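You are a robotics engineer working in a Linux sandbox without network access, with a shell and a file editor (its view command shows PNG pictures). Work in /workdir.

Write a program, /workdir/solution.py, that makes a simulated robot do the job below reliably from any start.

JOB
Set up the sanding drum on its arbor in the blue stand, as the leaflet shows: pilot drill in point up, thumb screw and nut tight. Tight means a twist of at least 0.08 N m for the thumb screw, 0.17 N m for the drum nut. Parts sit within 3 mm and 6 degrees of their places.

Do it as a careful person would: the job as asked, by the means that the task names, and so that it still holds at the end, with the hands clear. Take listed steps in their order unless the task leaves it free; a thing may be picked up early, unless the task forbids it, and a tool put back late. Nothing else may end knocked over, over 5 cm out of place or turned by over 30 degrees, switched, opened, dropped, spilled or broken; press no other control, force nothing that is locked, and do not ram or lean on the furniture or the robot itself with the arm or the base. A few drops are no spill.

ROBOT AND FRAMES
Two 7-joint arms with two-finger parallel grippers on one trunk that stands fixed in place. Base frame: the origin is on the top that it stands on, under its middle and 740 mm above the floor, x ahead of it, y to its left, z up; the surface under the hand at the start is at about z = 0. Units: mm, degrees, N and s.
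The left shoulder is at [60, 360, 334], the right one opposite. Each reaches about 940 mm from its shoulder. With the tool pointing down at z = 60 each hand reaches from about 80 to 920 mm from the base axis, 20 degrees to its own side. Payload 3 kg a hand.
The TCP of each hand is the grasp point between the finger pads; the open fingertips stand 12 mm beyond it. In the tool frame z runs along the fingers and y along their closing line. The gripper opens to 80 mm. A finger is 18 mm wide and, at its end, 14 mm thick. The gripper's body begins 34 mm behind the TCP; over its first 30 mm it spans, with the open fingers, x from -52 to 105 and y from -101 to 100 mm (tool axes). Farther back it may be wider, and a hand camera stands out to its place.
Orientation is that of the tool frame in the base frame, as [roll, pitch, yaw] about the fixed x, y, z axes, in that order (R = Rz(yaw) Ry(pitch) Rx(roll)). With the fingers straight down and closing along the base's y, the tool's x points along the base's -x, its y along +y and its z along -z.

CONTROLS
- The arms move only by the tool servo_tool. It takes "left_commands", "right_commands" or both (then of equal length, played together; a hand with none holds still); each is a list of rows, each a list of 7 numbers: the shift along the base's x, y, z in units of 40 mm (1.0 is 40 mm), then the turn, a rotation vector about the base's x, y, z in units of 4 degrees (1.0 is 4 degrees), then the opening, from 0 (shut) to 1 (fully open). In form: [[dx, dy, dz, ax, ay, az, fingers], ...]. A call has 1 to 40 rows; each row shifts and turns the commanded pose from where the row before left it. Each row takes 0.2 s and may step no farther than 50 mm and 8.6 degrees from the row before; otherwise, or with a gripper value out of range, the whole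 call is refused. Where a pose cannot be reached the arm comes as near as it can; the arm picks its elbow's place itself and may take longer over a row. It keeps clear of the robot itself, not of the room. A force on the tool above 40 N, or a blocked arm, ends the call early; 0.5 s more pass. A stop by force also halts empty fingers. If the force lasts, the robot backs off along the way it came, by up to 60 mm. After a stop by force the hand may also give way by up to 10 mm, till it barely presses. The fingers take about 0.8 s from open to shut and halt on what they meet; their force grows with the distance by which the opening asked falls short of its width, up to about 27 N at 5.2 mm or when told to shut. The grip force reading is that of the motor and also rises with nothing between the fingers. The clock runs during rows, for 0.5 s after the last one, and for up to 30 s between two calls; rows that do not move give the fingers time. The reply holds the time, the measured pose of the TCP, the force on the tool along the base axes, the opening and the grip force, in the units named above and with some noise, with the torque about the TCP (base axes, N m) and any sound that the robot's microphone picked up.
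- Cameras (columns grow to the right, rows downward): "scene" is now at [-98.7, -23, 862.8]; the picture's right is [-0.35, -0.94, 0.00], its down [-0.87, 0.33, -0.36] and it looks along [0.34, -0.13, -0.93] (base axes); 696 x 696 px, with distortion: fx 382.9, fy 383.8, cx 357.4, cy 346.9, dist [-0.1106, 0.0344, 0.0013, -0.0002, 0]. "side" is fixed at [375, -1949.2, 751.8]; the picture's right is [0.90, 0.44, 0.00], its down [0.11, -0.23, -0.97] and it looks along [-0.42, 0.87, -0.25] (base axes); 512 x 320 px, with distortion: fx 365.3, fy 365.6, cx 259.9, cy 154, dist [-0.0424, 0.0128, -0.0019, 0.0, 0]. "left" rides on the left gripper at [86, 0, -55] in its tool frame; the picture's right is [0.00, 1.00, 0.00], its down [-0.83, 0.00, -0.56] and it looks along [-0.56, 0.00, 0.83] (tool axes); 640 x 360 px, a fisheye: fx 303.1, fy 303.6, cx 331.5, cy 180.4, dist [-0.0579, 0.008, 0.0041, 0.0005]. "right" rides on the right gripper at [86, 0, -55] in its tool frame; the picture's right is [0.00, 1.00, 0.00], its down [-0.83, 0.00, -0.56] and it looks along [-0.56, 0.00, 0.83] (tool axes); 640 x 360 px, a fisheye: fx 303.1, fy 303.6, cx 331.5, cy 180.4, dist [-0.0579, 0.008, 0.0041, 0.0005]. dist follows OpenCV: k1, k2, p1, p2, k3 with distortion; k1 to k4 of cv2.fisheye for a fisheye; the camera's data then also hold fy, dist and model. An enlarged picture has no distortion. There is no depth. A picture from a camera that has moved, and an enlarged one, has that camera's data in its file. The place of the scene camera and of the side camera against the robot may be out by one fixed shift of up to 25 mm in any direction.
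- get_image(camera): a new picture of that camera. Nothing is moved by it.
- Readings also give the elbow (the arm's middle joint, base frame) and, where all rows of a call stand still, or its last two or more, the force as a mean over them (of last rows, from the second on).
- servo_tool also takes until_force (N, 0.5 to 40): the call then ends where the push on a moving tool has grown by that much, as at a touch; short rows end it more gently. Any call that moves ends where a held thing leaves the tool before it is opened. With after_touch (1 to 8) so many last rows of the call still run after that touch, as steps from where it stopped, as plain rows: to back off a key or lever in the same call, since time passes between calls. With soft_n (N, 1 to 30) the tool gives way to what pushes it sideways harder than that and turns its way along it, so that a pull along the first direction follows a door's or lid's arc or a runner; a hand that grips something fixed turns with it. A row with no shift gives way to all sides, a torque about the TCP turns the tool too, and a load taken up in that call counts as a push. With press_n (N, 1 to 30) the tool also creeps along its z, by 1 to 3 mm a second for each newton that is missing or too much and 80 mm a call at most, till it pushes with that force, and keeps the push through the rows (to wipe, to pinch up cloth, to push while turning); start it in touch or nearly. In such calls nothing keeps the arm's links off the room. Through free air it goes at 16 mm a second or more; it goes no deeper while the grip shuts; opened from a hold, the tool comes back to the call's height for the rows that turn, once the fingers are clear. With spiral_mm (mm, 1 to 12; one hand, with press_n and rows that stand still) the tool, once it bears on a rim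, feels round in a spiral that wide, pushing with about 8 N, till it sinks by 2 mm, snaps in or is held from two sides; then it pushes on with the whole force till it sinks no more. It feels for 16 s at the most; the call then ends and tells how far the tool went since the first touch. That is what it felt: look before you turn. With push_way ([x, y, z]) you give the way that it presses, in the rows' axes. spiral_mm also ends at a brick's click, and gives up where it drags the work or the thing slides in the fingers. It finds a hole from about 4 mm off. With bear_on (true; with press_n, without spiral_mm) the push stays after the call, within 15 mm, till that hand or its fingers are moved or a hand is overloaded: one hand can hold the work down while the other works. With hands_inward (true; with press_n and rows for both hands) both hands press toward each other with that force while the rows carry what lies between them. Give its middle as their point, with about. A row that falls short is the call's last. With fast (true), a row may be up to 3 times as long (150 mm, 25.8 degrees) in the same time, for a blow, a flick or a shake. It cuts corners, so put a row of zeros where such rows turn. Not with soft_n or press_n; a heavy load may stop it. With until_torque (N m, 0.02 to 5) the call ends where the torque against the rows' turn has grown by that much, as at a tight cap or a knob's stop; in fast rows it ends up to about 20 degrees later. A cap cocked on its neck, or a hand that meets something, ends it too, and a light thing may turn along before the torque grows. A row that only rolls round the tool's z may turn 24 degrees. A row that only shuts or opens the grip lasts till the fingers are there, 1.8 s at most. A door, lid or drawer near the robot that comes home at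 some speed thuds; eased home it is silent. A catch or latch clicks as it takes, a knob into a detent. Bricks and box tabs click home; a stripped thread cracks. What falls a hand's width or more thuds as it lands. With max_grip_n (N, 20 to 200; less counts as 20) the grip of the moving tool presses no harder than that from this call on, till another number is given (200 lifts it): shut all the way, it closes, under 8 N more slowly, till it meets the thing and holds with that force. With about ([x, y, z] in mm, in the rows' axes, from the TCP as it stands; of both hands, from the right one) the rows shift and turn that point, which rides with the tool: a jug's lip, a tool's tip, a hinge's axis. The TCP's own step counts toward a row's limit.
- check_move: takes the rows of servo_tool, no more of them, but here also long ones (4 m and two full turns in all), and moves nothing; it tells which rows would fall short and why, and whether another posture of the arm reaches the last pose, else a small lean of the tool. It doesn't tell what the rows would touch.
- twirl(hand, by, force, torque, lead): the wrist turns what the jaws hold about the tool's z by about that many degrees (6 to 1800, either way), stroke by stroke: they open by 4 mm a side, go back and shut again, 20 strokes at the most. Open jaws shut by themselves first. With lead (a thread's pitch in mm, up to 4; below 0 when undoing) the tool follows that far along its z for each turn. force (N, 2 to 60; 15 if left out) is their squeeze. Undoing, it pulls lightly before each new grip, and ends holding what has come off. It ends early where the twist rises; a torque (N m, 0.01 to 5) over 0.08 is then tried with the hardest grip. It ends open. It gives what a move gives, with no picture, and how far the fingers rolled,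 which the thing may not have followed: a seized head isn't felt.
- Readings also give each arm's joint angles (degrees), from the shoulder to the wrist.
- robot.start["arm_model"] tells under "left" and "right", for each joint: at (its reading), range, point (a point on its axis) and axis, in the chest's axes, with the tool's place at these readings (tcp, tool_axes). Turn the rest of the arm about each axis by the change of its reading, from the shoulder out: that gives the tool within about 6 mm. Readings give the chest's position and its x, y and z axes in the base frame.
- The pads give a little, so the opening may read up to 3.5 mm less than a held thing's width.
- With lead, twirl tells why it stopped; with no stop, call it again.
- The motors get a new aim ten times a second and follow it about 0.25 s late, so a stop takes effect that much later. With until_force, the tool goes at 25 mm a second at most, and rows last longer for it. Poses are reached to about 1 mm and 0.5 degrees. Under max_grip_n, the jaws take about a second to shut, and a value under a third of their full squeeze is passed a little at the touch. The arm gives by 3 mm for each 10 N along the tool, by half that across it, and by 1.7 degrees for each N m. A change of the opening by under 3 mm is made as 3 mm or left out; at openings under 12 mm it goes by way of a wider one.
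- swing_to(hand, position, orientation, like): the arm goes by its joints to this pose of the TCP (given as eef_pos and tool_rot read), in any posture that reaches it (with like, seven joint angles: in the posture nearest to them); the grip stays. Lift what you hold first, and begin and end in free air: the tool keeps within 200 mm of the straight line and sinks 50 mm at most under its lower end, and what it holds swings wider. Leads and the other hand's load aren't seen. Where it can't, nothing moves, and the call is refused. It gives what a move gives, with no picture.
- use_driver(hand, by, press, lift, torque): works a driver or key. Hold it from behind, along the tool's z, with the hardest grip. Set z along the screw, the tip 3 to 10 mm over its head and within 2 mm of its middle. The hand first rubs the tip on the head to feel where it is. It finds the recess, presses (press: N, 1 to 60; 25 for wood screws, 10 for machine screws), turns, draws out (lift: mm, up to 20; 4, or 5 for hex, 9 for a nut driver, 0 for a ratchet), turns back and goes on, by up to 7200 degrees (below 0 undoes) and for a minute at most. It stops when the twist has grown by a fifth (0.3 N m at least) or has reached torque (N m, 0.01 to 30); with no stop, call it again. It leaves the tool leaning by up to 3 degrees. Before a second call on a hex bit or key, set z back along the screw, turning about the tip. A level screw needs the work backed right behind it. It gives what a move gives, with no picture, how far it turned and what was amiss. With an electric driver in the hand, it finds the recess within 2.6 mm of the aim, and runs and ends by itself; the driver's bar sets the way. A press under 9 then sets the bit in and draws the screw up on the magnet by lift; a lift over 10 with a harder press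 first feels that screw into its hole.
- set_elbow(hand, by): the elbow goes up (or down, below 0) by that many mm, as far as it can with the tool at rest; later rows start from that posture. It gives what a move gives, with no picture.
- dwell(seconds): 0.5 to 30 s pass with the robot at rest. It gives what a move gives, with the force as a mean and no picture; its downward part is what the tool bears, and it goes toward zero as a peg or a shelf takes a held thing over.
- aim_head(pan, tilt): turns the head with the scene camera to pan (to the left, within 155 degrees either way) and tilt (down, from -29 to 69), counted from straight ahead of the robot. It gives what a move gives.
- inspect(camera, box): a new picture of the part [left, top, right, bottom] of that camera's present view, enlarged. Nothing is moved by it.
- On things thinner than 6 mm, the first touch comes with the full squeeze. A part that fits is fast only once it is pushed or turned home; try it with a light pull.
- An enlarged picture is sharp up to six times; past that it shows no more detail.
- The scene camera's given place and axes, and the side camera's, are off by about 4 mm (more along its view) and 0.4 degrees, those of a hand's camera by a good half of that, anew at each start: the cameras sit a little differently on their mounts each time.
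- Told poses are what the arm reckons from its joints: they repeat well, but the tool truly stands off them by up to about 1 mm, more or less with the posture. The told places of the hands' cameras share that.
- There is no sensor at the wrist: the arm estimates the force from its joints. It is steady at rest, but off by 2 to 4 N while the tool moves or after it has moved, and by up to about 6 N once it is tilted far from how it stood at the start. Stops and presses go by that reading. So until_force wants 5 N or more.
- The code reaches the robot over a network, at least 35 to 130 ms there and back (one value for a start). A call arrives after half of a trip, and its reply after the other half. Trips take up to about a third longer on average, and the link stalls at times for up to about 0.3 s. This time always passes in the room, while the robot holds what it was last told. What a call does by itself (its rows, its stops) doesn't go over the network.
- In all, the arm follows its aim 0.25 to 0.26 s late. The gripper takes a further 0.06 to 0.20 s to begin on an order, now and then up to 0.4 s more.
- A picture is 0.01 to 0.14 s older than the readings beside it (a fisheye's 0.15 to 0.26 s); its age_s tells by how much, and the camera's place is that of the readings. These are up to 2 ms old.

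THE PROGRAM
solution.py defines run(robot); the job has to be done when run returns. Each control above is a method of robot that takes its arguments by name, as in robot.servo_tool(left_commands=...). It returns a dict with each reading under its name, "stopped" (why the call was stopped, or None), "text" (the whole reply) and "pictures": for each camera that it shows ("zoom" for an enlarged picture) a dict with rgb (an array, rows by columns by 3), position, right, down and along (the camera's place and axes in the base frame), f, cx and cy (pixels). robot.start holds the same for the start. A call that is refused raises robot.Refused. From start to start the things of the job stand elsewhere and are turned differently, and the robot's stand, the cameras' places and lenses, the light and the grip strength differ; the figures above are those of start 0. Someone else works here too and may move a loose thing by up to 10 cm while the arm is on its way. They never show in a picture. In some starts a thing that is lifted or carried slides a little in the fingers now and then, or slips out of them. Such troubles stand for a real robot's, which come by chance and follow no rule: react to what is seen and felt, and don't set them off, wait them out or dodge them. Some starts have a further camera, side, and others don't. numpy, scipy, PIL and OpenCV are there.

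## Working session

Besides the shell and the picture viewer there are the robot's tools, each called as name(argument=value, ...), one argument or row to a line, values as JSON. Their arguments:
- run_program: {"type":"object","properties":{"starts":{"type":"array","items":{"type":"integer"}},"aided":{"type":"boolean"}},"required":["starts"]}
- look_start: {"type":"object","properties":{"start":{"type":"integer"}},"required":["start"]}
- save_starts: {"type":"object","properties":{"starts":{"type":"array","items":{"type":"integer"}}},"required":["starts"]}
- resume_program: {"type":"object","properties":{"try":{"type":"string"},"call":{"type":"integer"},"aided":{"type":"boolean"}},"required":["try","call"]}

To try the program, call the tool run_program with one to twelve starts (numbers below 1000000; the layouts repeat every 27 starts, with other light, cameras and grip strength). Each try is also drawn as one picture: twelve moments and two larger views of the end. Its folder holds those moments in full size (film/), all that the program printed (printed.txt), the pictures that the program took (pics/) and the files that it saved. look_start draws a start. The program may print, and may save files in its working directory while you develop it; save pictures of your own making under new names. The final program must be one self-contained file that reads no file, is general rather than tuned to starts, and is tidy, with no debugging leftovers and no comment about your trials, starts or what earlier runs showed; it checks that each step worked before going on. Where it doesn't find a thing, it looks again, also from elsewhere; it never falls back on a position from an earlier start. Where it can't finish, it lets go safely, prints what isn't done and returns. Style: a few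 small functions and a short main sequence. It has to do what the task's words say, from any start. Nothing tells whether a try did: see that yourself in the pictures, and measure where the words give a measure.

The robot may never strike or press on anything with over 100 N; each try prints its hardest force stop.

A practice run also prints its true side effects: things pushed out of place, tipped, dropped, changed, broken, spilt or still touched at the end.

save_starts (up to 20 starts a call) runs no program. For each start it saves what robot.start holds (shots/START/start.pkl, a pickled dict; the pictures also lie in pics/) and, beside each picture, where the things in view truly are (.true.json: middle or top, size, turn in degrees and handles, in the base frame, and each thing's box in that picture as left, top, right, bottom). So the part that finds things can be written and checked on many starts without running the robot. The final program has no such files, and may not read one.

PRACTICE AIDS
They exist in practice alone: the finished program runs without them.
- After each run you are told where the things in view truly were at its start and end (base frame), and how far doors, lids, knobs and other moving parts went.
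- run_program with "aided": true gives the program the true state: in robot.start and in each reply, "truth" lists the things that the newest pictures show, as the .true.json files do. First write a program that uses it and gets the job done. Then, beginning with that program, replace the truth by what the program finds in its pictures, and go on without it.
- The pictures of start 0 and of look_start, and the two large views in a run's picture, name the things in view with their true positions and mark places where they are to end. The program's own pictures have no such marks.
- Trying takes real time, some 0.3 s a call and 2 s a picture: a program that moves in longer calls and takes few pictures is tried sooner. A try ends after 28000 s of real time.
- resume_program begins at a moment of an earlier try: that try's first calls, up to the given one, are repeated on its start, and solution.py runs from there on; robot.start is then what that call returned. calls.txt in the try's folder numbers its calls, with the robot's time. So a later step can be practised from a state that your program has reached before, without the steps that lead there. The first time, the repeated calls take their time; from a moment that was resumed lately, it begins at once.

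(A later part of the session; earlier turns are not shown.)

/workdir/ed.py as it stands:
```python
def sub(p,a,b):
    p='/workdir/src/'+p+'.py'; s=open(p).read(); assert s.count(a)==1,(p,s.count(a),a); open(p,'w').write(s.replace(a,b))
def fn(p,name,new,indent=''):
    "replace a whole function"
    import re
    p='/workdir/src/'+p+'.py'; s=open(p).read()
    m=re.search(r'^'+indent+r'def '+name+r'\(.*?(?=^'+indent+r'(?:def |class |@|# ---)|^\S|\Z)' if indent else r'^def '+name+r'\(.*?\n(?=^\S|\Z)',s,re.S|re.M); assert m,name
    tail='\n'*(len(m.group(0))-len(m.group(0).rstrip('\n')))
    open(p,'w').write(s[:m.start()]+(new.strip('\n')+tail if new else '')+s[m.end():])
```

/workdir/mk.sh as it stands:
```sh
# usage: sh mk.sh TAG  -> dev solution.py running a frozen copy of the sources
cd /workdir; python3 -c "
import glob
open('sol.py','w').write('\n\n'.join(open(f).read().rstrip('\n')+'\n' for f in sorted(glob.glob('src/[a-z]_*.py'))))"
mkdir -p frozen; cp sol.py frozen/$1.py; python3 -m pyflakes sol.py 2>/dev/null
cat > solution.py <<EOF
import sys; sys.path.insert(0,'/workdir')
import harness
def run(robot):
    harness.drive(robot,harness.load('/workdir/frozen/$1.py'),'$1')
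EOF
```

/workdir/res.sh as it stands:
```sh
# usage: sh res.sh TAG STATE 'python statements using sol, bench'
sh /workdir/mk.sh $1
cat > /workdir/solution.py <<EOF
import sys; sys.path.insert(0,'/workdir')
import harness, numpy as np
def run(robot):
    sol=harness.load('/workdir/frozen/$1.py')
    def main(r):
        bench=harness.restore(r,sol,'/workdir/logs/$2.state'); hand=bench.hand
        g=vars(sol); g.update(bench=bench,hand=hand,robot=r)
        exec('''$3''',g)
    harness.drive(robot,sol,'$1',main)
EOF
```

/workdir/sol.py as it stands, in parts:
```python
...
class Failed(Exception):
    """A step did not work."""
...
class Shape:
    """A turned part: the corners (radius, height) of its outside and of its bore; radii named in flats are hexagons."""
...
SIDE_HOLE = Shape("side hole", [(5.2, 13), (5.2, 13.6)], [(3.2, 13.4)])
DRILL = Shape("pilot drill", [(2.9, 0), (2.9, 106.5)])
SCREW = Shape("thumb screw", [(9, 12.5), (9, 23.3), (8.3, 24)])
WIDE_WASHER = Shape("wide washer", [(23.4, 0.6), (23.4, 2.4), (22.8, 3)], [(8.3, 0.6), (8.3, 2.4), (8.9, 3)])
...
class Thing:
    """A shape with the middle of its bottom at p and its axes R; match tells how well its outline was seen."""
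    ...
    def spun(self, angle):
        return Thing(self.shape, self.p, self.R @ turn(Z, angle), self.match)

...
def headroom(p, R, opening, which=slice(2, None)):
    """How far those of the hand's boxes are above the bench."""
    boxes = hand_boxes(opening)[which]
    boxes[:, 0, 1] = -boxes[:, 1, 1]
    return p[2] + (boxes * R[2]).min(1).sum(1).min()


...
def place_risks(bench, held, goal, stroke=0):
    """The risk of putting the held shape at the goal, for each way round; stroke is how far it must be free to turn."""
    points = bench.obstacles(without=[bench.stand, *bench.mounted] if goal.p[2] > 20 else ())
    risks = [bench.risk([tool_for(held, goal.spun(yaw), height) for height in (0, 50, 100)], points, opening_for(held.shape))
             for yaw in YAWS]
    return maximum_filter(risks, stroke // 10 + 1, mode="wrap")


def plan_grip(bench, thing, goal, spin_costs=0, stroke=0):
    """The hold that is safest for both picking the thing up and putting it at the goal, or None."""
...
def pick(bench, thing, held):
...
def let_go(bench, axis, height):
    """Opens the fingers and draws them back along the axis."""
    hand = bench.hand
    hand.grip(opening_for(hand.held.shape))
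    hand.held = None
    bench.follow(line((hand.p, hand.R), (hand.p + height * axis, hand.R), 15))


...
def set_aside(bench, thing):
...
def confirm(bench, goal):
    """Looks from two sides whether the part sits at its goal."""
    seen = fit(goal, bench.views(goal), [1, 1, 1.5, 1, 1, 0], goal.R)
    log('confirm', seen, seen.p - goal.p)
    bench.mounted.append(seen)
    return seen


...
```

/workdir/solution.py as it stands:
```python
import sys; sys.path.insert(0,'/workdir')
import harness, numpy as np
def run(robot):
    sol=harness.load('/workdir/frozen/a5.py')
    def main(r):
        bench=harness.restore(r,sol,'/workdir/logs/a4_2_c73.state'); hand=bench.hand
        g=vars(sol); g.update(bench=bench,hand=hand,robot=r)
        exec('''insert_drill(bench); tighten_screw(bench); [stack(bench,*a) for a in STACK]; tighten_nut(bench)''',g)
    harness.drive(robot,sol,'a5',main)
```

```bash
cd /workdir && cat src/c_survey.py src/d_bench.py
```

```text
# ---------------------------------------------------------------- finding things on the bench

BENCH = np.stack(np.meshgrid(np.arange(-60.0, 800), np.arange(-800.0, 400), indexing="ij"), -1)

# For each shape: the circles (radius, height) that show from above, a circle on its face, and that face's least and
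# greatest brightness, redness and yellowness against the bench.
STEEL, DARK = ([-0.6, -0.2, -0.25], [1, -0.02, -0.02]), ([-1.2, -0.2, -0.28], [-0.05, -0.02, -0.04])
BRASS = [-0.5, -0.15, 0.1], [1, 0.25, 0.9]
LOOKS = {STAND: ([(16.8, 85), (6, 85)], (12, 85), ([-0.6, -0.6, -0.6], [0.5, -0.17, -0.2])),
         ARBOR: ([(16.5, 58), (7.8, 109), (3.8, 109)], (13, 58), DARK),
         SCREW: ([(8.8, 24)], (5, 24), BRASS),
         WIDE_WASHER: ([(23.2, 3), (8.6, 3)], (16, 3), STEEL),
         RING: ([(18.8, 10), (18.8, 3), (8.3, 10)], (14, 12), DARK),
         SLEEVE: ([(21.5, 36), (19.3, 36)], (20.4, 36), ([-1, 0.05, -0.15], [0.2, 0.7, 0.12])),
         BRASS_WASHER: ([(16.8, 3), (8.6, 3)], (12.7, 3), BRASS),
         NUT: ([(12.4, 10), (8.2, 10)], (10, 11), STEEL)}


def colours(rgb):
    """Log brightness, redness and yellowness."""
    r, g, b = np.moveaxis(np.log(rgb.astype(np.float32) + 4), -1, 0)
    return np.stack([(r + g + b) / 3, r - g, g - b], -1)


def laid_flat(views, z):
    """For each view: the part of the bench's grid that it covers at height z, its picture there, and where it holds."""
    plane = np.dstack([BENCH, np.full(BENCH.shape[:2], z)])
    for view in views:
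        cells = 20 * np.argwhere(view.shows(plane[::20, ::20]))
        if len(cells):
            part = tuple(slice(max(low - 20, 0), high + 20) for low, high in zip(cells.min(0), cells.max(0)))
            uv = view.pixels(plane[part]).astype(np.float32)
            yield part, cv2.remap(view.rgb, uv, None, cv2.INTER_LINEAR, borderMode=cv2.BORDER_REPLICATE), view.shows(plane[part])


def mosaic(views, z, measure, depth):
    total = np.zeros((*BENCH.shape[:2], depth + 1), np.float32)
    for part, rgb, seen in laid_flat(views, z):
        total[part] += np.dstack([measure(rgb), seen]) * seen[..., None]
    return total[..., :-1] / np.maximum(total[..., -1:], 1)


def opened(mask, size):
    return maximum_filter(minimum_filter(mask, size), size)


def columns(cells, height):
    """Points that fill upright columns from their tops down."""
    tops = np.c_[cells, height + np.zeros(len(cells))]
    return np.concatenate([tops[tops[:, 2] >= drop] - drop * Z for drop in range(0, 500, 25)])


class Survey:
    """Pictures of the bench from above, and the search for things in them."""

    def __init__(self, views):
        self.views, self.layers = views, {}
        self.wood = np.median(mosaic(views, 0, colours, 3)[180:460, 400:900], (0, 1))

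    def circles(self, radius, z):
        """How well a level circle at this height fits round each cell."""
        if z not in self.layers:
            self.layers[z] = mosaic(self.views, z, lambda rgb: edge_field(rgb, 1), 2)
        v, u = np.mgrid[-30:31, -30:31]
        band, angle = np.exp(-0.5 * ((np.hypot(u, v) - radius) / 0.8) ** 2), 2 * np.arctan2(v, u)
        return sum(cv2.filter2D(self.layers[z][..., k], -1, band * wave(angle) / band.sum()) for k, wave in enumerate((np.cos, np.sin)))

    def off_colour(self, thing):
        """How far the thing's face is from its shape's colour, in the view where it is nearest."""
        _, face, (low, high) = LOOKS[thing.shape]
        points, misses = thing.p + thing.shape.rim(*face)[:, :3] @ thing.R.T, [9]
        for view in self.views:
            if view.shows(points).all():
                u, v = view.pixels(points).round().astype(int).T
                colour = colours(view.rgb[v, u]) - self.wood
                misses.append(np.percentile(norm((colour - np.clip(colour, low, high)) * [0.3, 1, 1]), 60))
        return min(misses)

    def showing(self, thing):
        return [view for view in self.views if view.shows(thing.at(thing.shape.height), 15)]

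    def search(self, shape, floors):
        """The places that look most like the shape, each fitted and rated."""
        scores = np.array([np.mean([self.circles(r, floor + z) for r, z in LOOKS[shape][0]], 0) for floor in floors])
        best, found = scores.max(0), []
        cells = np.argwhere((best == maximum_filter(best, 17)) & (best > 0.15))
        for i, j in cells[np.argsort(-best[tuple(cells.T)])[:25]]:
            thing = Thing(shape, at_height(BENCH[i, j], floors[scores[:, i, j].argmax()]))
            if len(found) < 6 and self.off_colour(thing) < 0.2:
                thing = refit(thing, self.showing(thing))
                thing.match -= 2 * self.off_colour(thing)
                found.append(thing)
        return found

    def drill_near(self, point):
        """The upright rod that shows best within a hand's width of the point."""
        drill = Thing(DRILL, at_height(point, 4))
        shifts = np.mgrid[-70:71:1.5, -70:71:1.5].reshape(2, -1).T
        rating = sum(agreement(drill, view, 0.7, 1)[0](np.pad(shifts, [(0, 0), (0, 4)])) for view in self.showing(drill))
        drill.p[:2] += shifts[rating.argmax()]
        return refit(drill, self.showing(drill))

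    def obstacles(self, front):
        """Points on whatever lies on the wood, and in the leaflets and the wall that rise somewhere beyond x = front."""
        wood, x = np.zeros(BENCH.shape[:2], bool), BENCH[..., 0]
        for part, rgb, seen in laid_flat(self.views, 0):
            wood[part] |= seen & (norm((colours(cv2.blur(rgb, (3, 3))) - self.wood)[..., 1:]) < 0.075)
        low = opened(~wood, 5)
        wood = opened(~low, 21)
        height = np.minimum(2 * np.maximum.accumulate(opened(~wood & (x > front), (35, 75))).cumsum(0), 270)
        height[x > x[opened(wood, 61)].max()] = 475
        tall = (height > 0) & (BENCH % 15 == 0).all(-1)
        return columns(BENCH[low & (BENCH % 4 == 0).all(-1)], 12), columns(BENCH[tall], height[tall])
# ---------------------------------------------------------------- the bench, and getting about over it

PARTS = [ARBOR, DRILL, SCREW, WIDE_WASHER, RING, RING, RING, SLEEVE, BRASS_WASHER, NUT]
FLOORS = {ARBOR: (0, 8), SCREW: (22,), WIDE_WASHER: (0, 6, 12), RING: (0, 8), SLEEVE: (0, 8), BRASS_WASHER: (0, 6, 12), NUT: (0, 8)}
ARM_BASE, POST = Shape("arm", [(88, 0), (88, 400)]), Shape("post", [(55, 0), (55, 500)])
ROBOT = np.concatenate([Thing(shape, p).skin()[::5] for shape, p in
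                        ((ARM_BASE, SHOULDER - 12 * X), (ARM_BASE, SHOULDER * [0.8, -1, 1]), (POST, np.zeros(3)))])


def hand_boxes(opening):
    """The least and greatest x, |y| and z of a finger's tip and root, the gripper's body, the camera and the wrist."""
    y = opening / 2
    return np.array([[[-9, y, -10], [9, y + 14, 12]], [[-11, y, -35], [11, y + 25, -10]], [[-30, 0, -110], [30, 101, -35]],
                     [[-52, 0, -110], [112, 18, -42]], [[-60, 0, -270], [60, 60, -110]]])


def gaps(points, p, R, opening):
    """How far each of the hand's boxes is from the nearest of the points."""
    local = (points[norm(points - (p - 110 * R[:, 2])) < 210] - p) @ R
    local[:, 1] = abs(local[:, 1])
    low, high = hand_boxes(opening).transpose(1, 0, 2)[:, :, None]
    return norm(np.maximum(np.maximum(low - local, local - high), 0)).min(1, initial=99)


def headroom(p, R, opening, which=slice(2, None)):
    """How far those of the hand's boxes are above the bench."""
    boxes = hand_boxes(opening)[which]
    boxes[:, 0, 1] = -boxes[:, 1, 1]
    return p[2] + (boxes * R[2]).min(1).sum(1).min()


class Bench:
    """Knows where the stand, the parts and the obstacles are, and takes the hand safely among them."""

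    def __init__(self, hand):
        self.hand, self.loose, self.mounted, self.decoys, self.tried = hand, [], [], [], []
        self.stand, self.low, self.block, self.fixed = None, np.zeros((0, 3)), np.zeros((0, 3)), ROBOT

    def obstacles(self, without=()):
        things = [self.stand] * bool(self.stand) + self.loose + self.mounted
        return np.concatenate([self.fixed, self.block] + [thing.skin() for thing in things if thing not in without])

    def risk(self, poses, points, opening=None):
        """Nought for poses that are easy to reach and well clear of the points, infinite for impossible ones."""
        opening, worst = opening or max(self.hand.width, 10), 0
        for p, R in poses:
            if strain(p, R) == np.inf:
                return np.inf
            room = min(*(gaps(points, p, R, opening) + [8, 8, 0, 0, 0]), headroom(p, R, opening))
            worst = max(worst, strain(p, R) + max(25 - room, 0) / 3 if room > 8.5 else np.inf)
        return worst

    def way(self, start, end):
        """The safer of the straight way and the one round the upper corner, and its risk."""
        points = self.obstacles()
        corner = (at_height(start[0], end[0][2]), start[1]) if end[0][2] > start[0][2] else (at_height(end[0], start[0][2]), end[1])
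        ways = [line(start, end), line(start, corner) + line(corner, end)]
        risks = [self.risk(way, points) if np.ptp([posture(*pose)[1][6] for pose in way]) < 40 + 8.5 * len(way) else np.inf for way in ways]
        best = int(risks[1] + 1 < risks[0])
        return ways[best], risks[best]

    def go(self, p, R):
        """Takes the hand to a pose: directly where that is clear, else high over everything."""
        hand = self.hand
        way, risk = self.way((hand.p, hand.R), (p, R))
        if hand.held or risk > 2.5 + max(self.risk([pose], self.obstacles()) for pose in (way[0], way[-1])) or risk == np.inf:
            self.follow(self.way((hand.p, hand.R), (self.overhead(hand.p), hand.R))[0], rest=0)
            log('swing', risk)
            stopped = hand.note(swing(hand.robot, "right", self.overhead(p), R, posture(self.overhead(p), R)[1]))
            if stopped:
                raise Failed(stopped)
            way = self.way((hand.p, hand.R), (p, R))[0]
        self.follow(way)
        if not hand.is_at(p, R, 4):
            log('short', hand.p - p, rotvec(R @ hand.R.T), posture(p, R))
            raise Failed("the arm does not reach its aim")

    def overhead(self, p):
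        outward = (p - SHOULDER) * [1, 1, 0]
        hang = max(self.hand.held.p[2] - 15, 0) if self.hand.held else 0
        return at_height(SHOULDER + unit(outward) * np.clip(norm(outward), 300, 520), 295 + hang)

    def follow(self, poses, **options):
        stopped = self.hand.play(poses, **options)
        if stopped:
            raise Failed(stopped)

    def view(self, point, radius, others=(), apart=42, slope=58):
        """A picture of the point from about that slope, and from a side well apart from those of the other views."""
        hand, choices, points = self.hand, [], self.obstacles()
        around = points[norm((points - point)[:, :2]) > 25] - point
        around = around[norm(around) < 150]
        for yaw, lean, offset in product(range(0, 360, 20), range(-15, 50, 15), ((0, 0, 95), (0, 0, 150), (0, 0, 220), (-70, 0, 55))):
            R = down(yaw, lean)
            p = point - R @ offset
            sight = unit(p + R @ hand.eye - point)
            nearest = min([apart] + [angle_between(sight, view.origin - point) for view in others])
            hidden = ((around @ sight > 10) & (norm(np.cross(around, sight)) < 12)).any()
            wish = (apart - nearest) / 4 + abs(90 - angle_between(sight, Z) - slope) / 6 + norm(offset - hand.eye) / 40
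            choices.append((wish + 10 * hidden + norm(rotvec(R @ hand.R.T)) / 90, p, R))
        best = (np.inf,)
        for cost, p, R in sorted(choices, key=lambda choice: choice[0]):
            if cost < best[0]:
                best = min(best, (cost + 3 * self.risk([(p, R), (p + 60 * Z, R)], points), p, R), key=lambda choice: choice[0])
        if best[0] == np.inf:
            raise Failed("there is no room to look")
        self.go(*best[1:])
        return hand.look(point, radius)

    def views(self, thing, count=2):
        views = []
        for _ in range(count):
            views.append(self.view(thing.at(0.7 * thing.shape.height), 14 + max(thing.shape.radius, thing.shape.height / 2), views))
        return views

    def survey(self):
        """Looks the whole bench over, and notes the obstacles and the parts that are not mounted yet."""
        hand, views = self.hand, []
        for y in range(-625, 176, 160):
            self.go(np.array([360.0, y, 375]), down(90, 10))
            middle = hand.lens["cx"], hand.lens["cy"]
            views += [hand.enlarge(middle, box) for box in ([-0.73, -0.55, 0.035, 0.215], [-0.035, -0.55, 0.73, 0.215])]
        if not self.stand:
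            self.find_stand(Survey(views))
            for view in views:
                view.correct(hand.mount)
        survey = Survey(views)
        self.low, tall = survey.obstacles(self.stand.p[0] + 110)
        self.fixed = np.concatenate([ROBOT, tall])
        self.find_parts(survey)

    def find_stand(self, survey):
        """Finds the stand, and learns from six views of it how the camera sits on its mount."""
        for stand in sorted(survey.search(STAND, (0,)), key=lambda thing: -thing.match)[:2]:
            top, views = at_height(stand.p, STAND.height), []
            lean = np.interp(norm(at_height(top, 0) - SHOULDER), (190, 250), (35, 20))
            for roll, distance in ((-100, 70), (-100, 150), (0, 150), (0, 70), (100, 70), (100, 150)):
                R = down(bearing(top - SHOULDER), lean) @ turn(Z, roll)
                self.go(top - distance * R[:, 2], R)
                views.append(self.hand.look(top, 26))
            stand = max((fit(Thing(STAND, at_height(top, 0), turn(Z, yaw)), views[:1], [3, 3, 3, 0, 0, 8]) for yaw in (-110, -90, -70)),
                        key=lambda thing: thing.match)
            stands = [fit(Thing(STAND, at_height(top, 0), stand.R), [view], [3, 3, 3, 0, 0, 2]) for view in views]
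            log('stands', [round(one.match, 2) for one in stands], bearing(stand.R[:, 0]))
            if np.median([one.match for one in stands]) > 0.3:
                self.hand.mount, place = camera_mount(views, stands)
                self.stand = Thing(STAND, place, turn(Z, np.median([wrap(bearing(one.R[:, 0]) + 90, 60) for one in stands]) - 90))
                log('stand', self.stand, self.hand.mount)
                return
        raise Failed("the stand was not found")

    def find_parts(self, survey):
        wanted = PARTS[len(self.mounted):]
        found = [thing for shape in FLOORS if shape in wanted for thing in survey.search(shape, FLOORS[shape])]
        self.loose = []
        for thing in sorted(found, key=lambda thing: -thing.match):
            rivals = [other for other in self.loose if other.shape is not BRASS_WASHER or thing.shape is not RING] + [self.stand]
            rivals += [other for other in self.decoys if other.shape is thing.shape]
            vacant = all(norm((thing.p - other.p)[:2]) > 12 for other in rivals)
            if vacant and thing.match > 0.45 and thing.p[2] > -6 and len(self.all(thing.shape)) < wanted.count(thing.shape):
                self.loose.append(thing)
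                log('found', thing)
        for screw in self.all(SCREW) * (DRILL in wanted):
            self.loose.append(survey.drill_near(screw.p))
            along = turn(Z, bearing(self.loose[-1].p - screw.p))[:2, :2]
            self.block = columns(self.loose[-1].p[:2] + np.mgrid[-70:71:5, -20:21:5].reshape(2, -1).T @ along.T, 34)
            log('found', self.loose[-1])
        for thing in self.loose:
            self.low = self.low[norm((self.low - thing.p)[:, :2]) > thing.shape.radius + 5]

    def all(self, shape):
        return [thing for thing in self.loose if thing.shape is shape]
```

```bash
cd /workdir && cat src/e_handling.py src/f_steps.py harness.py
```

```text
# ---------------------------------------------------------------- picking up and putting down

# For each shape: its width between the pads, and how far above its bottom the fingertips go.
HOLDS = {ARBOR: (16, 90), DRILL: (6, 79), SCREW: (18, 14.6), WIDE_WASHER: (46.8, 0.4), RING: (37.6, 2), SLEEVE: (43, 26),
         BRASS_WASHER: (34, 0.4), NUT: (23.8, 3)}
PAD = np.mgrid[-9:10, 0:1, -6:13].reshape(3, -1).T
YAWS = np.arange(0, 360, 10)


def opening_for(shape):
    return HOLDS[shape][0] + 11


def held_at(shape, yaw, lean):
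    """The shape in the tool's frame, when the fingers come at it with that yaw and lean."""
    R = down(yaw, lean)
    pad = PAD @ R.T
    lift = HOLDS[shape][1] - pad[:, 2].min()
    touching = pad[pad[:, 2] + lift < shape.height]
    return Thing(shape, np.zeros(3)).within(at_height(-touching.mean(0), lift), R)


def tool_for(held, thing, height=0):
    """The tool's pose that has the held shape so high over the thing's place, along its axis."""
    R = thing.R @ held.R.T
    return thing.at(height) - R @ held.p, R


def pick_risk(bench, thing, held, points):
    p, R = tool_for(held, thing)
    opening = opening_for(thing.shape)
    if headroom(p, R, opening, slice(1)) < -0.2:
        return np.inf
    clutter = max(5 - gaps(bench.low, p, R, opening)[0], 0)
    tried = sum(norm(rotvec(R @ other.T)) < 25 for other in bench.tried)
    return clutter + 4 * tried + bench.risk([(p + lift * Z, R) for lift in (0, 60, 140)], points, opening)


def place_risks(bench, held, goal, stroke=0):
    """The risk of putting the held shape at the goal, for each way round; stroke is how far it must be free to turn."""
    points = bench.obstacles(without=[bench.stand, *bench.mounted] if goal.p[2] > 20 else ())
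    risks = [bench.risk([tool_for(held, goal.spun(yaw), height) for height in (0, 50, 100)], points, opening_for(held.shape))
             for yaw in YAWS]
    return maximum_filter(risks, stroke // 10 + 1, mode="wrap")


def plan_grip(bench, thing, goal, spin_costs=0, stroke=0):
    """The hold that is safest for both picking the thing up and putting it at the goal, or None."""
    best, points = (np.inf, None), bench.obstacles(without=[thing])
    for lean in range(0, 60, 10):
        if lean / 4 < best[0]:
            places = place_risks(bench, held_at(thing.shape, 0, lean), goal, stroke)
            for yaw in YAWS[3::6] if thing.shape is NUT else YAWS:
                held = held_at(thing.shape, yaw, lean)
                cost = lean / 4 + (np.roll(places, -yaw // 10) + spin_costs).min()
                if cost < best[0]:
                    cost += pick_risk(bench, thing, held, points) + norm(rotvec(tool_for(held, thing)[1] @ bench.hand.R.T)) / 360
                    best = min(best, (cost, held), key=lambda choice: choice[0])
    log('plan', thing.shape.name, best[0], best[1] and angle_between(best[1].R[:, 2], -Z))
    return best[1]


def examine(bench, thing):
    """Looks closely at a loose thing from two sides, corrects its pose, and returns the views."""
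    views = bench.views(thing)
    seen = refit(thing, views)
    log('examined', seen)
    if seen.match < 0.35:
        raise Failed(f"the {thing.shape.name} is not where it was seen")
    if seen.tilt < 3 and abs(seen.p[2]) < 1.5:
        seen = fit(Thing(seen.shape, at_height(seen.p, 0), turn(Z, bearing(seen.R[:, 0]))), views, [0.5, 0.5, 0, 0, 0, 0])
    thing.p, thing.R = seen.p, seen.R
    return views


def pick(bench, thing, held):
    hand, shape = bench.hand, thing.shape
    hover = shape.height - HOLDS[shape][1] + 22
    bench.tried.append(tool_for(held, thing)[1])
    hand.opening = opening_for(shape)
    bench.go(*tool_for(held, thing, hover))
    seen = fit(thing, [hand.look(thing.at(0.7 * shape.height), 12 + max(shape.radius, shape.height / 2))], [1, 1, 0, 0, 0, 0])
    log('last look', seen, seen.p - thing.p)
    if seen.match < 0.3:
        raise Failed(f"the {shape.name} has moved")
    hand.settle(*tool_for(held, seen, hover - 16))
    to_touch = 3 * (shape.height < 5 and seen.p[2] < 0.1)
    short = hand.feel_to(*tool_for(held, seen, -to_touch)) - to_touch
    log('short', short)
    if short > 2:
        raise Failed(f"something is in the fingers' way at the {shape.name}")
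    if to_touch or short > 0.7:
        hand.move(hand.p + 0.7 * seen.R[:, 2])
    hand.grip(0, 20 if shape in (RING, SLEEVE) else 200)
    hand.held, hand.bias = seen.within(hand.p, hand.R), None
    hand.held.p[1] = 0
    log('gripped', hand.width, hand.held.p)
    check_hold(hand)
    bench.loose.remove(thing)
    bench.follow(line((hand.p, hand.R), (hand.p + (hover + 25) * Z, hand.R), 12))
    check_grip(hand)


def check_grip(hand):
    if not -5 < hand.width - HOLDS[hand.held.shape][0] < 1.2:
        name, hand.held = hand.held.shape.name, None
        raise Failed(f"the {name} is not between the fingers")


def check_hold(hand):
    """Looks how the thing sits between the fingers; the first look, before it is lifted, tells the error in distance."""
    check_grip(hand)
    before, shape = hand.held, hand.held.shape
    if shape is DRILL:
        return
    thing = before.moved(hand.p, hand.R)
    view = hand.look(thing.at(0.55 * shape.height), 10 + max(shape.radius, shape.height / 2))
    seen = fit(thing, [view], [1, 0.3, 1.5, 0.3, 0.5 if shape.height > 50 else 2, 0], hand.R).within(hand.p, hand.R)
    if hand.bias is None:
        sight, axis = before.at(shape.height / 2) - hand.eye, before.R[:, 2]
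        hand.bias = sight * ((seen.p - before.p) @ axis) / (sight @ axis)
    hand.held = seen.moved(-hand.bias)
    log('in hand', hand.held.moved(hand.p, hand.R), hand.held.p - before.p, rotvec(seen.R @ before.R.T), 'bias', hand.bias, 'w', hand.width)


def let_go(bench, axis, height):
    """Opens the fingers and draws them back along the axis."""
    hand = bench.hand
    hand.grip(opening_for(hand.held.shape))
    hand.held = None
    bench.follow(line((hand.p, hand.R), (hand.p + height * axis, hand.R), 15))


def free_spot(bench):
    """The clearest place on the bench within easy reach, out of the way of the hand that turns the thumb screw."""
    cells = BENCH[::12, ::12].reshape(-1, 2)
    x, y = (cells - bench.stand.p[:2]).T
    cells = cells[(abs(norm(cells - SHOULDER[:2]) - 430) < 110) & (cells[:, 0] > 150) & ((abs(x) > 140) | (y > 0))]
    room = cKDTree(np.concatenate([bench.low, bench.obstacles()])[:, :2]).query(cells)[0]
    return at_height(cells[room.argmax()], 0)


def put_down(bench):
    """Stands the held thing on a free spot."""
    hand = bench.hand
    goal = Thing(hand.held.shape, free_spot(bench))
    goal = goal.spun(YAWS[place_risks(bench, hand.held, goal).argmin()])
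    bench.go(*tool_for(hand.held, goal, 25))
    hand.feel_to(*tool_for(hand.held, goal, -3))
    let_go(bench, Z, 60)
    bench.loose.append(goal)


def set_aside(bench, thing):
    examine(bench, thing)
    held = plan_grip(bench, thing, Thing(thing.shape, free_spot(bench)))
    if not held:
        raise Failed(f"the {thing.shape.name} cannot be gripped")
    pick(bench, thing, held)
    put_down(bench)
# ---------------------------------------------------------------- the job

HOLE_HEIGHT, DRILL_POINT = 42, 144
STACK = [(WIDE_WASHER, 58.5), (RING, 61.5), (RING, 73.5), (RING, 85.5), (SLEEVE, 61.5), (BRASS_WASHER, 97.5)]


def choose(bench, shape):
    """The loose part of this shape that lies freest; what lies on it is set aside first."""
    def covers(thing):
        return [other for other in bench.loose if other.at(other.shape.height)[2] > thing.at(thing.shape.height)[2] - 3
                and other is not thing and norm((other.p - thing.p)[:2]) < other.shape.radius + thing.shape.radius - 4]
    if not bench.all(shape):
        raise Failed(f"no {shape.name} was found")
    thing = min(bench.all(shape), key=lambda one: len(covers(one)) - one.match)
    for cover in covers(thing):
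        set_aside(bench, cover)
    return thing


def fetch(bench, thing, goal, spin_costs=0, stroke=0):
    """Picks the thing up so that it can go to the goal, and returns the goal turned to suit the hand."""
    held = plan_grip(bench, thing, goal, spin_costs, stroke)
    if not held:
        set_aside(bench, thing)
        raise Failed(f"the {thing.shape.name} has to be gripped anew")
    pick(bench, thing, held)
    return goal.spun(YAWS[(place_risks(bench, bench.hand.held, goal, stroke) + spin_costs).argmin()])


def aim(bench, goal, holder, height):
    """Lines the held thing up so high over its goal, going by a last look at it and at the holder; returns the true goal."""
    hand = bench.hand
    p, R = tool_for(hand.held, goal, height + 8)
    bench.go(p - 25 * unit(R[:, 0] * [1, 1, 0]) * goal.R[2, 2], R)
    check_hold(hand)
    seen = fit(holder, [hand.look(holder.at(holder.shape.height), 12 + holder.shape.radius)], [1.2, 1.2, 0, 0, 0, 0], holder.R)
    log('holder', seen, seen.p - holder.p)
    if seen.match < 0.25:
        raise Failed(f"the {holder.shape.name} is not in its place")
    goal = goal.moved(seen.p - holder.p)
    hand.settle(*tool_for(hand.held, goal, height))
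    return goal


def gap_to(hand, goal):
    """How far the held thing still is from its goal, along the goal's axis."""
    return (hand.held.moved(hand.p, hand.R).p - goal.p) @ goal.R[:, 2]


def slide_in(hand, goal, height=0, slack=2, twists=()):
    """Brings the held thing down to that height over its goal; where it catches, tries the twists and then a spiral."""
    axis = goal.R[:, 2]
    press = dict(rest=4, press_n=7, push_way=(-axis).tolist())
    hand.feel_to(*tool_for(hand.held, goal, height))
    log('slid', gap_to(hand, goal) - height)
    for angle in (*twists, None):
        caught = gap_to(hand, goal)
        if caught < height + slack:
            break
        if angle:
            hand.move(*tool_for(hand.held, goal.spun(angle), caught), **press)
        else:
            hand.play([], spiral_mm=3, **press)
        if height + slack < gap_to(hand, goal) < caught - 1.5:
            hand.feel_to(hand.p + (height - gap_to(hand, goal)) * axis)
        log('twisted', angle, gap_to(hand, goal) - height)
    return gap_to(hand, goal) < height + slack


def confirm(bench, goal):
    """Looks from two sides whether the part sits at its goal."""
    seen = fit(goal, bench.views(goal), [1, 1, 1.5, 1, 1, 0], goal.R)
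    log('confirm', seen, seen.p - goal.p)
    bench.mounted.append(seen)
    return seen


def side_hole(arbor, yaw=0):
    return Thing(SIDE_HOLE, arbor.at(HOLE_HEIGHT), arbor.R @ turn(Z, yaw) @ turn(Y, 90))


def hole_contrast(hole, view):
    """How much brighter the lower half of the ring round the hole is than both the hole and the hub."""
    if not view.shows(hole.at(13), 60) or abs(wrap(bearing(hole.R[:, 2]) - bearing(view.origin - hole.p))) > 52:
        return np.nan
    angle = np.radians(np.arange(-100, 101, 5))
    arcs = [np.c_[r * np.cos(a), r * np.sin(a), np.sqrt(out ** 2 - (r * np.sin(a)) ** 2)]
            for r, a, out in ((4.1, angle, 13.6), (1.2, angle, 13), (7, 0.7 * angle, 13))]
    points = np.array(arcs)[:, None] + np.outer([-0.7, 0.2, 1.1], X)[:, None]
    u, v = np.moveaxis(view.pixels(hole.p + points @ hole.R.T).round().astype(int), -1, 0)
    ring, core, hub = colours(view.rgb[v, u])[..., 0]
    return np.minimum(ring - [core, hub], 0.45).mean(-1).min(0).max()


def turn_to_hole(bench, arbor):
    """Looks round the arbor for its side hole and turns its x axis there, or else to a side that could not be seen."""
    views, yaws, contrast = [], np.arange(0, 360, 2), np.full(180, np.nan)
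    while len(views) < 5 and not (contrast > 0.2).any():
        views.append(bench.view(arbor.at(HOLE_HEIGHT), 28, views, apart=75, slope=35))
        seen = fit(arbor, views[-1:], [0.7, 0.7, 0, 0, 0, 0])
        contrast = np.fmax(contrast, [hole_contrast(side_hole(seen, yaw), views[-1]) for yaw in yaws])
        log('hole', np.nanmax(contrast), wrap(yaws[np.nanargmax(contrast)] + bearing(arbor.R[:, 0])), np.isnan(contrast).sum() * 2, seen)
    likely = np.maximum(np.nan_to_num(contrast, nan=0.07), 0) ** 3
    arbor.R = arbor.spun(yaws[gaussian_filter1d(likely, 4, mode="wrap").argmax()]).R
    return (contrast > 0.2).any()


def seat_arbor(bench):
    hand, arbor = bench.hand, choose(bench, ARBOR)
    examine(bench, arbor)
    turn_to_hole(bench, arbor)
    goal = Thing(ARBOR, bench.stand.at(55), bench.stand.R)
    goal = fetch(bench, arbor, goal, np.where(YAWS % 60, np.inf, 8 * (YAWS > 0)))
    goal = aim(bench, goal, bench.stand, 36)
    if not slide_in(hand, goal, -1, 3, [sign * angle for angle in range(5, 31, 5) for sign in (1, -1)]):
        raise Failed("the arbor does not go into the stand")
    let_go(bench, Z, 45)
    confirm(bench, goal)


def spindle(bench):
    return Thing(SPINDLE, bench.mounted[0].p, bench.stand.R)


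def insert_drill(bench):
    hand, drill = bench.hand, choose(bench, DRILL)
    examine(bench, drill)
    goal = fetch(bench, drill, Thing(DRILL, spindle(bench).at(34)))
    goal = aim(bench, goal, spindle(bench), 86)
    if not slide_in(hand, goal, -2, 5):
        raise Failed("the drill does not go into the arbor")
    let_go(bench, Z, 55)
    confirm(bench, goal)


def screw_home(bench, goal, torque):
    """Turns the held thing clockwise, stroke by stroke and pressing lightly, until its twist has reached the torque."""
    hand, shape, axis = bench.hand, goal.shape, goal.R[:, 2]
    free = place_risks(bench, hand.held, goal) < 8
    back, forth = (10 * np.argmin([*free[::sign][:12], False]) for sign in (1, -1))
    back = max(back - 10, 0)
    forth = back - max((back + forth) // 60 * 60 if shape is NUT else back + forth, 60)
    press = dict(press_n=5, push_way=(-axis).tolist())

    def arc(start, end):
        angles = np.linspace(start, end, int(abs(end - start) / 7.5) + 2)
        return [tool_for(hand.held, goal.spun(angle), gap_to(hand, goal)) for angle in angles[1:]]
    hand.play(arc(0, back))
    for stroke in range(45):
        stopped = hand.play(arc(back, forth), rest=0, until_torque=torque, **press)
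        log('stroke', stroke, back, forth, stopped, gap_to(hand, goal), hand.width)
        if stopped:
            return
        hand.grip(opening_for(shape) - 3)
        hand.play(arc(forth, back))
        hand.grip(0)
    raise Failed(f"the {shape.name} does not get tight")


def tighten_screw(bench):
    hand, screw = bench.hand, choose(bench, SCREW)
    examine(bench, screw)
    hole = side_hole(Thing(ARBOR, bench.mounted[0].p, bench.stand.R))
    goal = fetch(bench, screw, Thing(SCREW, hole.at(3), hole.R), stroke=60)
    goal = aim(bench, goal, hole, 18)
    if not slide_in(hand, goal, 0, 7):
        raise Failed("the thumb screw does not go into its hole")
    screw_home(bench, goal, 0.15)
    let_go(bench, goal.R[:, 2], 40)
    confirm(bench, goal)


def deepest(held, seat):
    """How far over its seat a part has to be let go, so that the palm stays clear of the drill's point."""
    upright = -held.R[2, 2]
    return max(DRILL_POINT - (33 - 3 * np.sqrt(1 - upright ** 2) + held.p[2]) / upright - seat, 0)


def stack(bench, shape, seat):
    hand, thing = bench.hand, choose(bench, shape)
    examine(bench, thing)
    goal = fetch(bench, thing, Thing(shape, spindle(bench).at(max(seat, 102 - HOLDS[shape][1]))))
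    goal = aim(bench, goal.moved(spindle(bench).at(seat) - goal.p), spindle(bench), DRILL_POINT + 4 - seat)
    if not slide_in(hand, goal, deepest(hand.held, seat), 12):
        raise Failed(f"the {shape.name} does not go onto the spindle")
    let_go(bench, Z, 60)
    confirm(bench, goal)


def tighten_nut(bench):
    hand, nut = bench.hand, choose(bench, NUT)
    examine(bench, nut)
    goal = fetch(bench, nut, Thing(NUT, spindle(bench).at(100.5)), stroke=60)
    goal = aim(bench, goal, spindle(bench), DRILL_POINT + 4 - 100.5)
    if not slide_in(hand, goal, 2, 7):
        raise Failed("the nut does not go onto the spindle")
    screw_home(bench, goal, 0.3)
    let_go(bench, Z, 60)
    confirm(bench, goal)


def park_left(robot):
    """Takes the left hand out of the right one's way."""
    p, R = pose_in(robot.start, "left")
    robot.servo_tool(left_commands=rows_through([(p, R), *line((p, R), (np.array([400.0, 330, 400]), R))], FULL_OPENING))
    swing(robot, "left", np.array([130.0, 800, 400]), down(80), [-80, -10, 0, 125, 0, 65, 0])


def run(robot):
    park_left(robot)
    bench = Bench(Hand(robot))
    bench.hand.move(np.array([400, bench.hand.p[1], 380]))
    bench.survey()
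    seat_arbor(bench)
    insert_drill(bench)
    tighten_screw(bench)
    for shape, seat in STACK:
        stack(bench, shape, seat)
    tighten_nut(bench)
"dev only: runs sol.py with logging to /workdir/logs/<id>.txt and views to .pkl"
import sys,time,pickle,os,traceback,glob,importlib.util
import numpy as np,cv2
np.set_printoptions(precision=2,suppress=True,linewidth=250)
def layout(robot):
    for f in glob.glob('/workdir/shots/*/start.pkl'):
        d=pickle.load(open(f,'rb'))
        if np.abs(np.array(d['right_eef_pos'])-robot.start['right_eef_pos']).max()<3 and np.abs(np.array(d['left_eef_pos'])-robot.start['left_eef_pos']).max()<3:
            return int(f.split('/')[-2])
    return 'x%d'%robot.start['right_eef_pos'][0]
def load(path):
    spec=importlib.util.spec_from_file_location('sol',path); sol=importlib.util.module_from_spec(spec); sys.modules['sol']=sol; spec.loader.exec_module(sol); return sol
def drive(robot,sol,tag,main=None):
    os.makedirs('/workdir/logs',exist_ok=True)
    base=f'/workdir/logs/{tag}_{layout(robot)}'
    while os.path.exists(base+'.txt'): base+='b'
    out=open(base+'.txt','w',buffering=1); pk=open(base+'.pkl','wb'); S=dict(t=0,n=0,truth=[],calls=0,reply=None); t0=time.time()
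    class R:
        def __getattr__(s,k):
            f=getattr(robot,k)
            if k in('start','Refused'): return f
            def g(**kw):
                S['calls']+=1; r=f(**kw)
                if r.get('truth'): S['truth']=r['truth']
                return r
            return g
    def fmt(x):
        if isinstance(x,sol.Thing):
            c=x.at(x.shape.height/2); s=f"<{x.shape.name.split()[-1]} {x.p.round(1)} t{x.tilt:.1f} m{x.match:.2f}"
            T=[t for t in S['truth'] if t['name']==x.shape.name or x.shape.name in('spindle','side hole') and t['name']=='sanding arbor']
            if x.shape.name=='pilot drill': c=x.at(55)
            if x.shape.name=='side hole': c=x.p+[0,0,13]
            if T:
                t=min(T,key=lambda t:np.linalg.norm(c-t['centre'])); s+=f" err{(c-t['centre']).round(1)} T(t{t['tilt']} y{t['yaw']:.0f})"
            return s+'>'
        if isinstance(x,(float,np.floating)): return f'{x:.2f}'
        if isinstance(x,(list,tuple)): return '['+' '.join(fmt(y) for y in x)+']'
        return str(x)
    def log(*a):
        if a[0]=='reply': S['t']=a[1]['t']; S['reply']=a[1]; return
        if a[0]=='view':
            v=a[1]; v.n=S['n']; S['n']+=1
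            pickle.dump(('view',dict(v.__dict__,rgb=cv2.imencode('.jpg',v.rgb[...,::-1],[1,97])[1],truth=S['truth'],p=S['reply']['right_eef_pos'])),pk); pk.flush(); return
        if a[0] in('stopped','stroke','short','slid'): a=a+('F',np.array(S['reply']['right_wrist_force']),'M',np.array(S['reply']['right_ft_torque']))
        if a[0]=='short' and len(a)>6: a=a+(S['reply']['right_joint angles'],)
        out.write(f"{S['t']:.0f}s c{S['calls']} v{S['n']-1} "+' '.join(fmt(x) for x in a)+'\n')
        th=[(x.shape.name,x.p,x.R) for x in a if isinstance(x,sol.Thing)]
        if th: pickle.dump(('things',a[0],S['n']-1,th),pk); pk.flush()
    checkpoint(sol,S,base); sol.log=log; sol.print=lambda *a:(log('PRINT',*a),print(*a))
    try: (main or sol.run)(R())
    except BaseException: out.write(traceback.format_exc()); print(traceback.format_exc()[-300:])
    log('END real',round(time.time()-t0),'cpu',round(time.process_time())); print(base)
def checkpoint(sol,S,base):
    "wrap the steps so that the bench is pickled before each"
    def wrap(name):
        f=getattr(sol,name)
        def g(bench,*a,**k):
            r,bench.hand.robot=bench.hand.robot,None
            pickle.dump(bench,open(f"{base}_c{S['calls']}.state",'wb')); bench.hand.robot=r
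            sol.log('STEP',name,*[getattr(x,'name',x) for x in a if not callable(x)]); return f(bench,*a,**k)
        setattr(sol,name,g)
    for n in ('seat_arbor','insert_drill','tighten_screw','stack','tighten_nut'): wrap(n)
def restore(robot,sol,path):
    class U(pickle.Unpickler):
        pass
    bench=pickle.load(open(path,'rb')); bench.hand.robot=robot
    shapes={s.name:s for s in vars(sol).values() if isinstance(s,sol.Shape)}
    for t in bench.loose+bench.mounted+bench.decoys+[bench.stand]: t.shape=shapes[t.shape.name]
    bench.hand.note(robot.dwell(seconds=0.5)); return bench
```

```bash
cd /workdir && cat > /tmp/e.py <<'EOF'
import sys; sys.path.insert(0,'/workdir')
from ed import *
sub('b_shapes','SCREW = Shape("thumb screw", [(9, 12.5), (9, 23.3), (8.3, 24)])','SCREW = Shape("thumb screw", [(8.85, 14.1), (8.85, 23.3), (8.3, 24)])')
sub('b_shapes','DRILL = Shape("pilot drill", [(2.9, 0), (2.9, 106.5)])','DRILL = Shape("pilot drill", [(2.9, 0), (2.9, 106.5)])\nDRILL_END = Shape("pilot drill", [(2.9, 77), (2.9, 106.5)])')
sub('d_bench','[[-30, 0, -110], [30, 101, -35]]','[[-22, 0, -110], [22, 101, -35]]')
sub('d_bench','''        hand = self.hand
        way, risk = self.way(''','''        hand = self.hand
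        if headroom(p, R, hand.width) < 5:
            raise Failed("the hand would touch the bench")
        way, risk = self.way(''')
fn('f_steps','fetch','''
def fetch(bench, thing, goal, spin_costs=0, stroke=0):
    """Picks the thing up so that it can go to the goal, and returns the goal turned to suit the hand."""
    held = plan_grip(bench, thing, goal, spin_costs, stroke)
    if not held:
        set_aside(bench, thing)
        raise Failed(f"the {thing.shape.name} has to be gripped anew")
    pick(bench, thing, held)
    risks = place_risks(bench, bench.hand.held, goal, stroke) + spin_costs
    log('place risks', risks.min(), YAWS[risks.argmin()], np.isfinite(risks).sum())
    if risks.min() == np.inf:
        raise Failed(f"there is no room to put the {thing.shape.name} in")
    return goal.spun(YAWS[risks.argmin()])
''')
sub('f_steps','hole.R), stroke=60)','hole.R), stroke=40)')
sub('f_steps','''    let_go(bench, Z, 55)
    confirm(bench, goal)''','''    let_go(bench, Z, 55)
    confirm(bench, Thing(DRILL_END, goal.p))''')
EOF
python3 /tmp/e.py; ls logs | tail -30; grep -v "found\|swing" logs/a5_x355.txt | cut -c1-190; tail -5 runs/023_start2/calls.txt | cut -c1-200
```

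```text
a1_2.pkl
a1_2.txt
a2_2.pkl
a2_2.txt
a2_2_c45.state
a2_2_c87.state
a3_2.pkl
a3_2.txt
a4_2.pkl
a4_2.txt
a4_2_c39.state
a4_2_c73.state
a5_x355.pkl
a5_x355.txt
a5_x355_c1.state
a5_x355_c29.state
127s c1 v-1 STEP insert_drill
133s c5 v1 examined <drill [305.6  60.    4.5] t0.2 m0.39 err[0.5 0.2 0.5] T(t0 y90)>
133s c5 v1 plan pilot drill 0.00 0.00
135s c7 v2 last look <drill [305.8  60.1   4.5] t0.2 m0.41 err[0.6 0.3 0.5] T(t0 y90)> [0.15 0.12 0.  ]
144s c12 v2 short 0.62 F [-0.4 -0.1  2.9] M [ 0.08 -0.14  0.04]
145s c13 v2 gripped 5.40 [ 0.55  0.   91.61]
153s c18 v3 holder <spindle [ 354.5 -134.    54.5] t0.0 m0.53 err[-0.5  1.  -0.5] T(t0 y-93)> [-0.35  0.57 -0.  ]
164s c23 v3 stopped stopped in row 25 (right hand): the force on the tool changed by as much as [ 354.7 -133.8  181.1] F [ 0.9 -0.9  2. ] M [ 0.14  0.05 -0.09]
164s c23 v3 slid 2.98 F [ 0.9 -0.9  2. ] M [ 0.14  0.05 -0.09]
172s c29 v5 confirm <drill [ 353.3 -136.9   88.7] t1.9 m0.18 err[-0.8 -1.3 -0.3] T(t0 y90)> [-1.29 -2.86  0.24]
172s c29 v5 STEP tighten_screw
179s c33 v7 examined <screw [304.9  10.1  22.3] t0.8 m0.56 err[-0.   0.2  0.3] T(t0 y90)>
179s c33 v7 plan thumb screw 10.36 0.00
182s c35 v8 last look <screw [304.9   9.8  22.3] t0.8 m0.46 err[ 0.  -0.   0.3] T(t0 y90)> [ 0.05 -0.25  0.  ]
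188s c39 v8 short 0.17 F [-0.3  0.   1.8] M [ 0.01 -0.12 -0.08]
190s c40 v8 gripped 16.70 [-0.2   0.   26.67]
190s c41 v9 in hand <screw [305.2  10.1  22.3] t0.8 m0.24 err[ 0.3 -0.   0.3] T(t0 y90)> [-0.26 -0.32 -0.  ] [-0.02 -1.39  0.  ] bias [-2.11 -0.01  1.71] w 16.70
199s c45 v9 stopped stopped in row 8 (right hand): the force on the tool passed its limit at 40 [ 354.2 -189.5  100.7] F [ 1.7 -0.4 -0.6] M [-0.12 -0.12  0.5 ]
Traceback (most recent call last):
  File "/workdir/harness.py", line 50, in drive
    try: (main or sol.run)(R())
         ~~~~~~~~~~~~~~~~~^^^^^
  File "solution.py", line 8, in main
    exec('''insert_drill(bench); tighten_screw(bench); [stack(bench,*a) for a in STACK]; tighten_nut(bench)''',g)
    ~~~~^^^^^^^^^^^^^^^^^^^^^^^^^^^^^^^^^^^^^^^^^^^^^^^^^^^^^^^^^^^^^^^^^^^^^^^^^^^^^^^^^^^^^^^^^^^^^^^^^^^^^^^^^
  File "<string>", line 1, in <module>
  File "/workdir/harness.py", line 60, in g
    sol.log('STEP',name,*[getattr(x,'name',x) for x in a if not callable(x)]); return f(bench,*a,**k)
                                                                                      ~^^^^^^^^^^^^^^
  File "/workdir/frozen/a5.py", line 987, in tighten_screw
    goal = aim(bench, goal, hole, 18)
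  File "/workdir/frozen/a5.py", line 856, in aim
    bench.go(p - 25 * unit(R[:, 0] * [1, 1, 0]) * goal.R[2, 2], R)
    ~~~~~~~~^^^^^^^^^^^^^^^^^^^^^^^^^^^^^^^^^^^^^^^^^^^^^^^^^^^^^^
  File "/workdir/frozen/a5.py", line 559, in go
    self.follow(way)
    ~~~~~~~~~~~^^^^^
  File "/workdir/frozen/a5.py", line 572, in follow
    raise Failed(stopped)
sol.Failed: stopped in row 8 (right hand): the force on the tool passed its limit at 40 N (the readings are from after the stop); the commanded pose is now the measured one
199s c45 v9 END real 90 cpu 3
114 190.0 s inspect
115 192.2 s servo_tool
116 194.1 s servo_tool
117 196.6 s swing_to
118 198.7 s servo_tool
```

```bash
cd /workdir && sh res.sh a6 a5_x355_c29 'tighten_screw(bench); [stack(bench,*a) for a in STACK]; tighten_nut(bench)'
```

```text
(no output)
```

resume_program(
  try="023_start2",
  call=102,
  aided=true,
)

```text
start 2: the program ran to its end; ended at 267 s after 55 calls; force stops 0; side effects: sa plate is still touched; picture: runs/024_start2/film.png
truly, at the start (base frame, mm): sanding arbor middle [275.0, -83.0, 55.0], turned 160.0 degrees; pilot drill middle [305.0, 60.0, 59.0], turned 90.0 degrees; wide washer middle [396.0, 136.0, 2.0], turned 81.0 degrees; rubber ring middle [292.0, -241.0, 6.0], turned -49.0 degrees; rubber ring middle [156.0, -154.0, 6.0], turned 82.0 degrees; rubber ring middle [440.0, -94.0, 6.0], turned 6.0 degrees; sanding sleeve middle [255.0, -146.0, 18.0], turned -97.0 degrees; brass washer middle [449.0, -197.0, 2.0], turned 118.0 degrees; thumb screw middle [305.0, 10.0, 34.0], turned 90.0 degrees; drum nut middle [433.0, -291.0, 6.0], turned -2.0 degrees; leaflet middle [616.0, -42.0, 133.0], turned -89.0 degrees; spur plate middle [442.0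, 290.0, 14.0], turned -90.0 degrees; inner plate middle [355.0, 290.0, 14.0], turned -90.0 degrees
truly, at the end (base frame, mm): sanding arbor middle [355.0, -135.0, 110.0], turned -91.0 degrees; pilot drill middle [355.0, -134.0, 144.0], turned 92.0 degrees; wide washer middle [351.0, 71.0, 284.0], turned 81.0 degrees; rubber ring middle [292.0, -241.0, 6.0], turned -49.0 degrees; rubber ring middle [156.0, -154.0, 6.0], turned 82.0 degrees; rubber ring middle [440.0, -94.0, 6.0], turned 6.0 degrees; sanding sleeve middle [255.0, -146.0, 18.0], turned -97.0 degrees; brass washer middle [449.0, -197.0, 2.0], turned 118.0 degrees; thumb screw middle [355.0, -153.0, 97.0], turned 179.0 degrees; drum nut middle [433.0, -291.0, 6.0], turned -2.0 degrees; leaflet middle [616.0, -42.0, 133.0], turned -89.0 degrees; inner plate middle [355.0, 290.0, 14.0], turned -90.0 degrees; inner plate middle [280.0, 290.0, 14.0], turned -90.0 degrees; spur plate middle [442.0, 290.0, 14.0], turned -90.0 degrees; pin link middle [265.0, 760.0, 29.0], turned -90.0 degrees; chain roller middle [250.0, 621.0, 13.0], turned 90.0 degrees
 g
    S['calls']+=1; r=f(**kw)
                     ~^^^^^^
           ~~~~~~~~~~~~^^
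Refused: it found no way there; nothing moved

/workdir/logs/a6_x354
```

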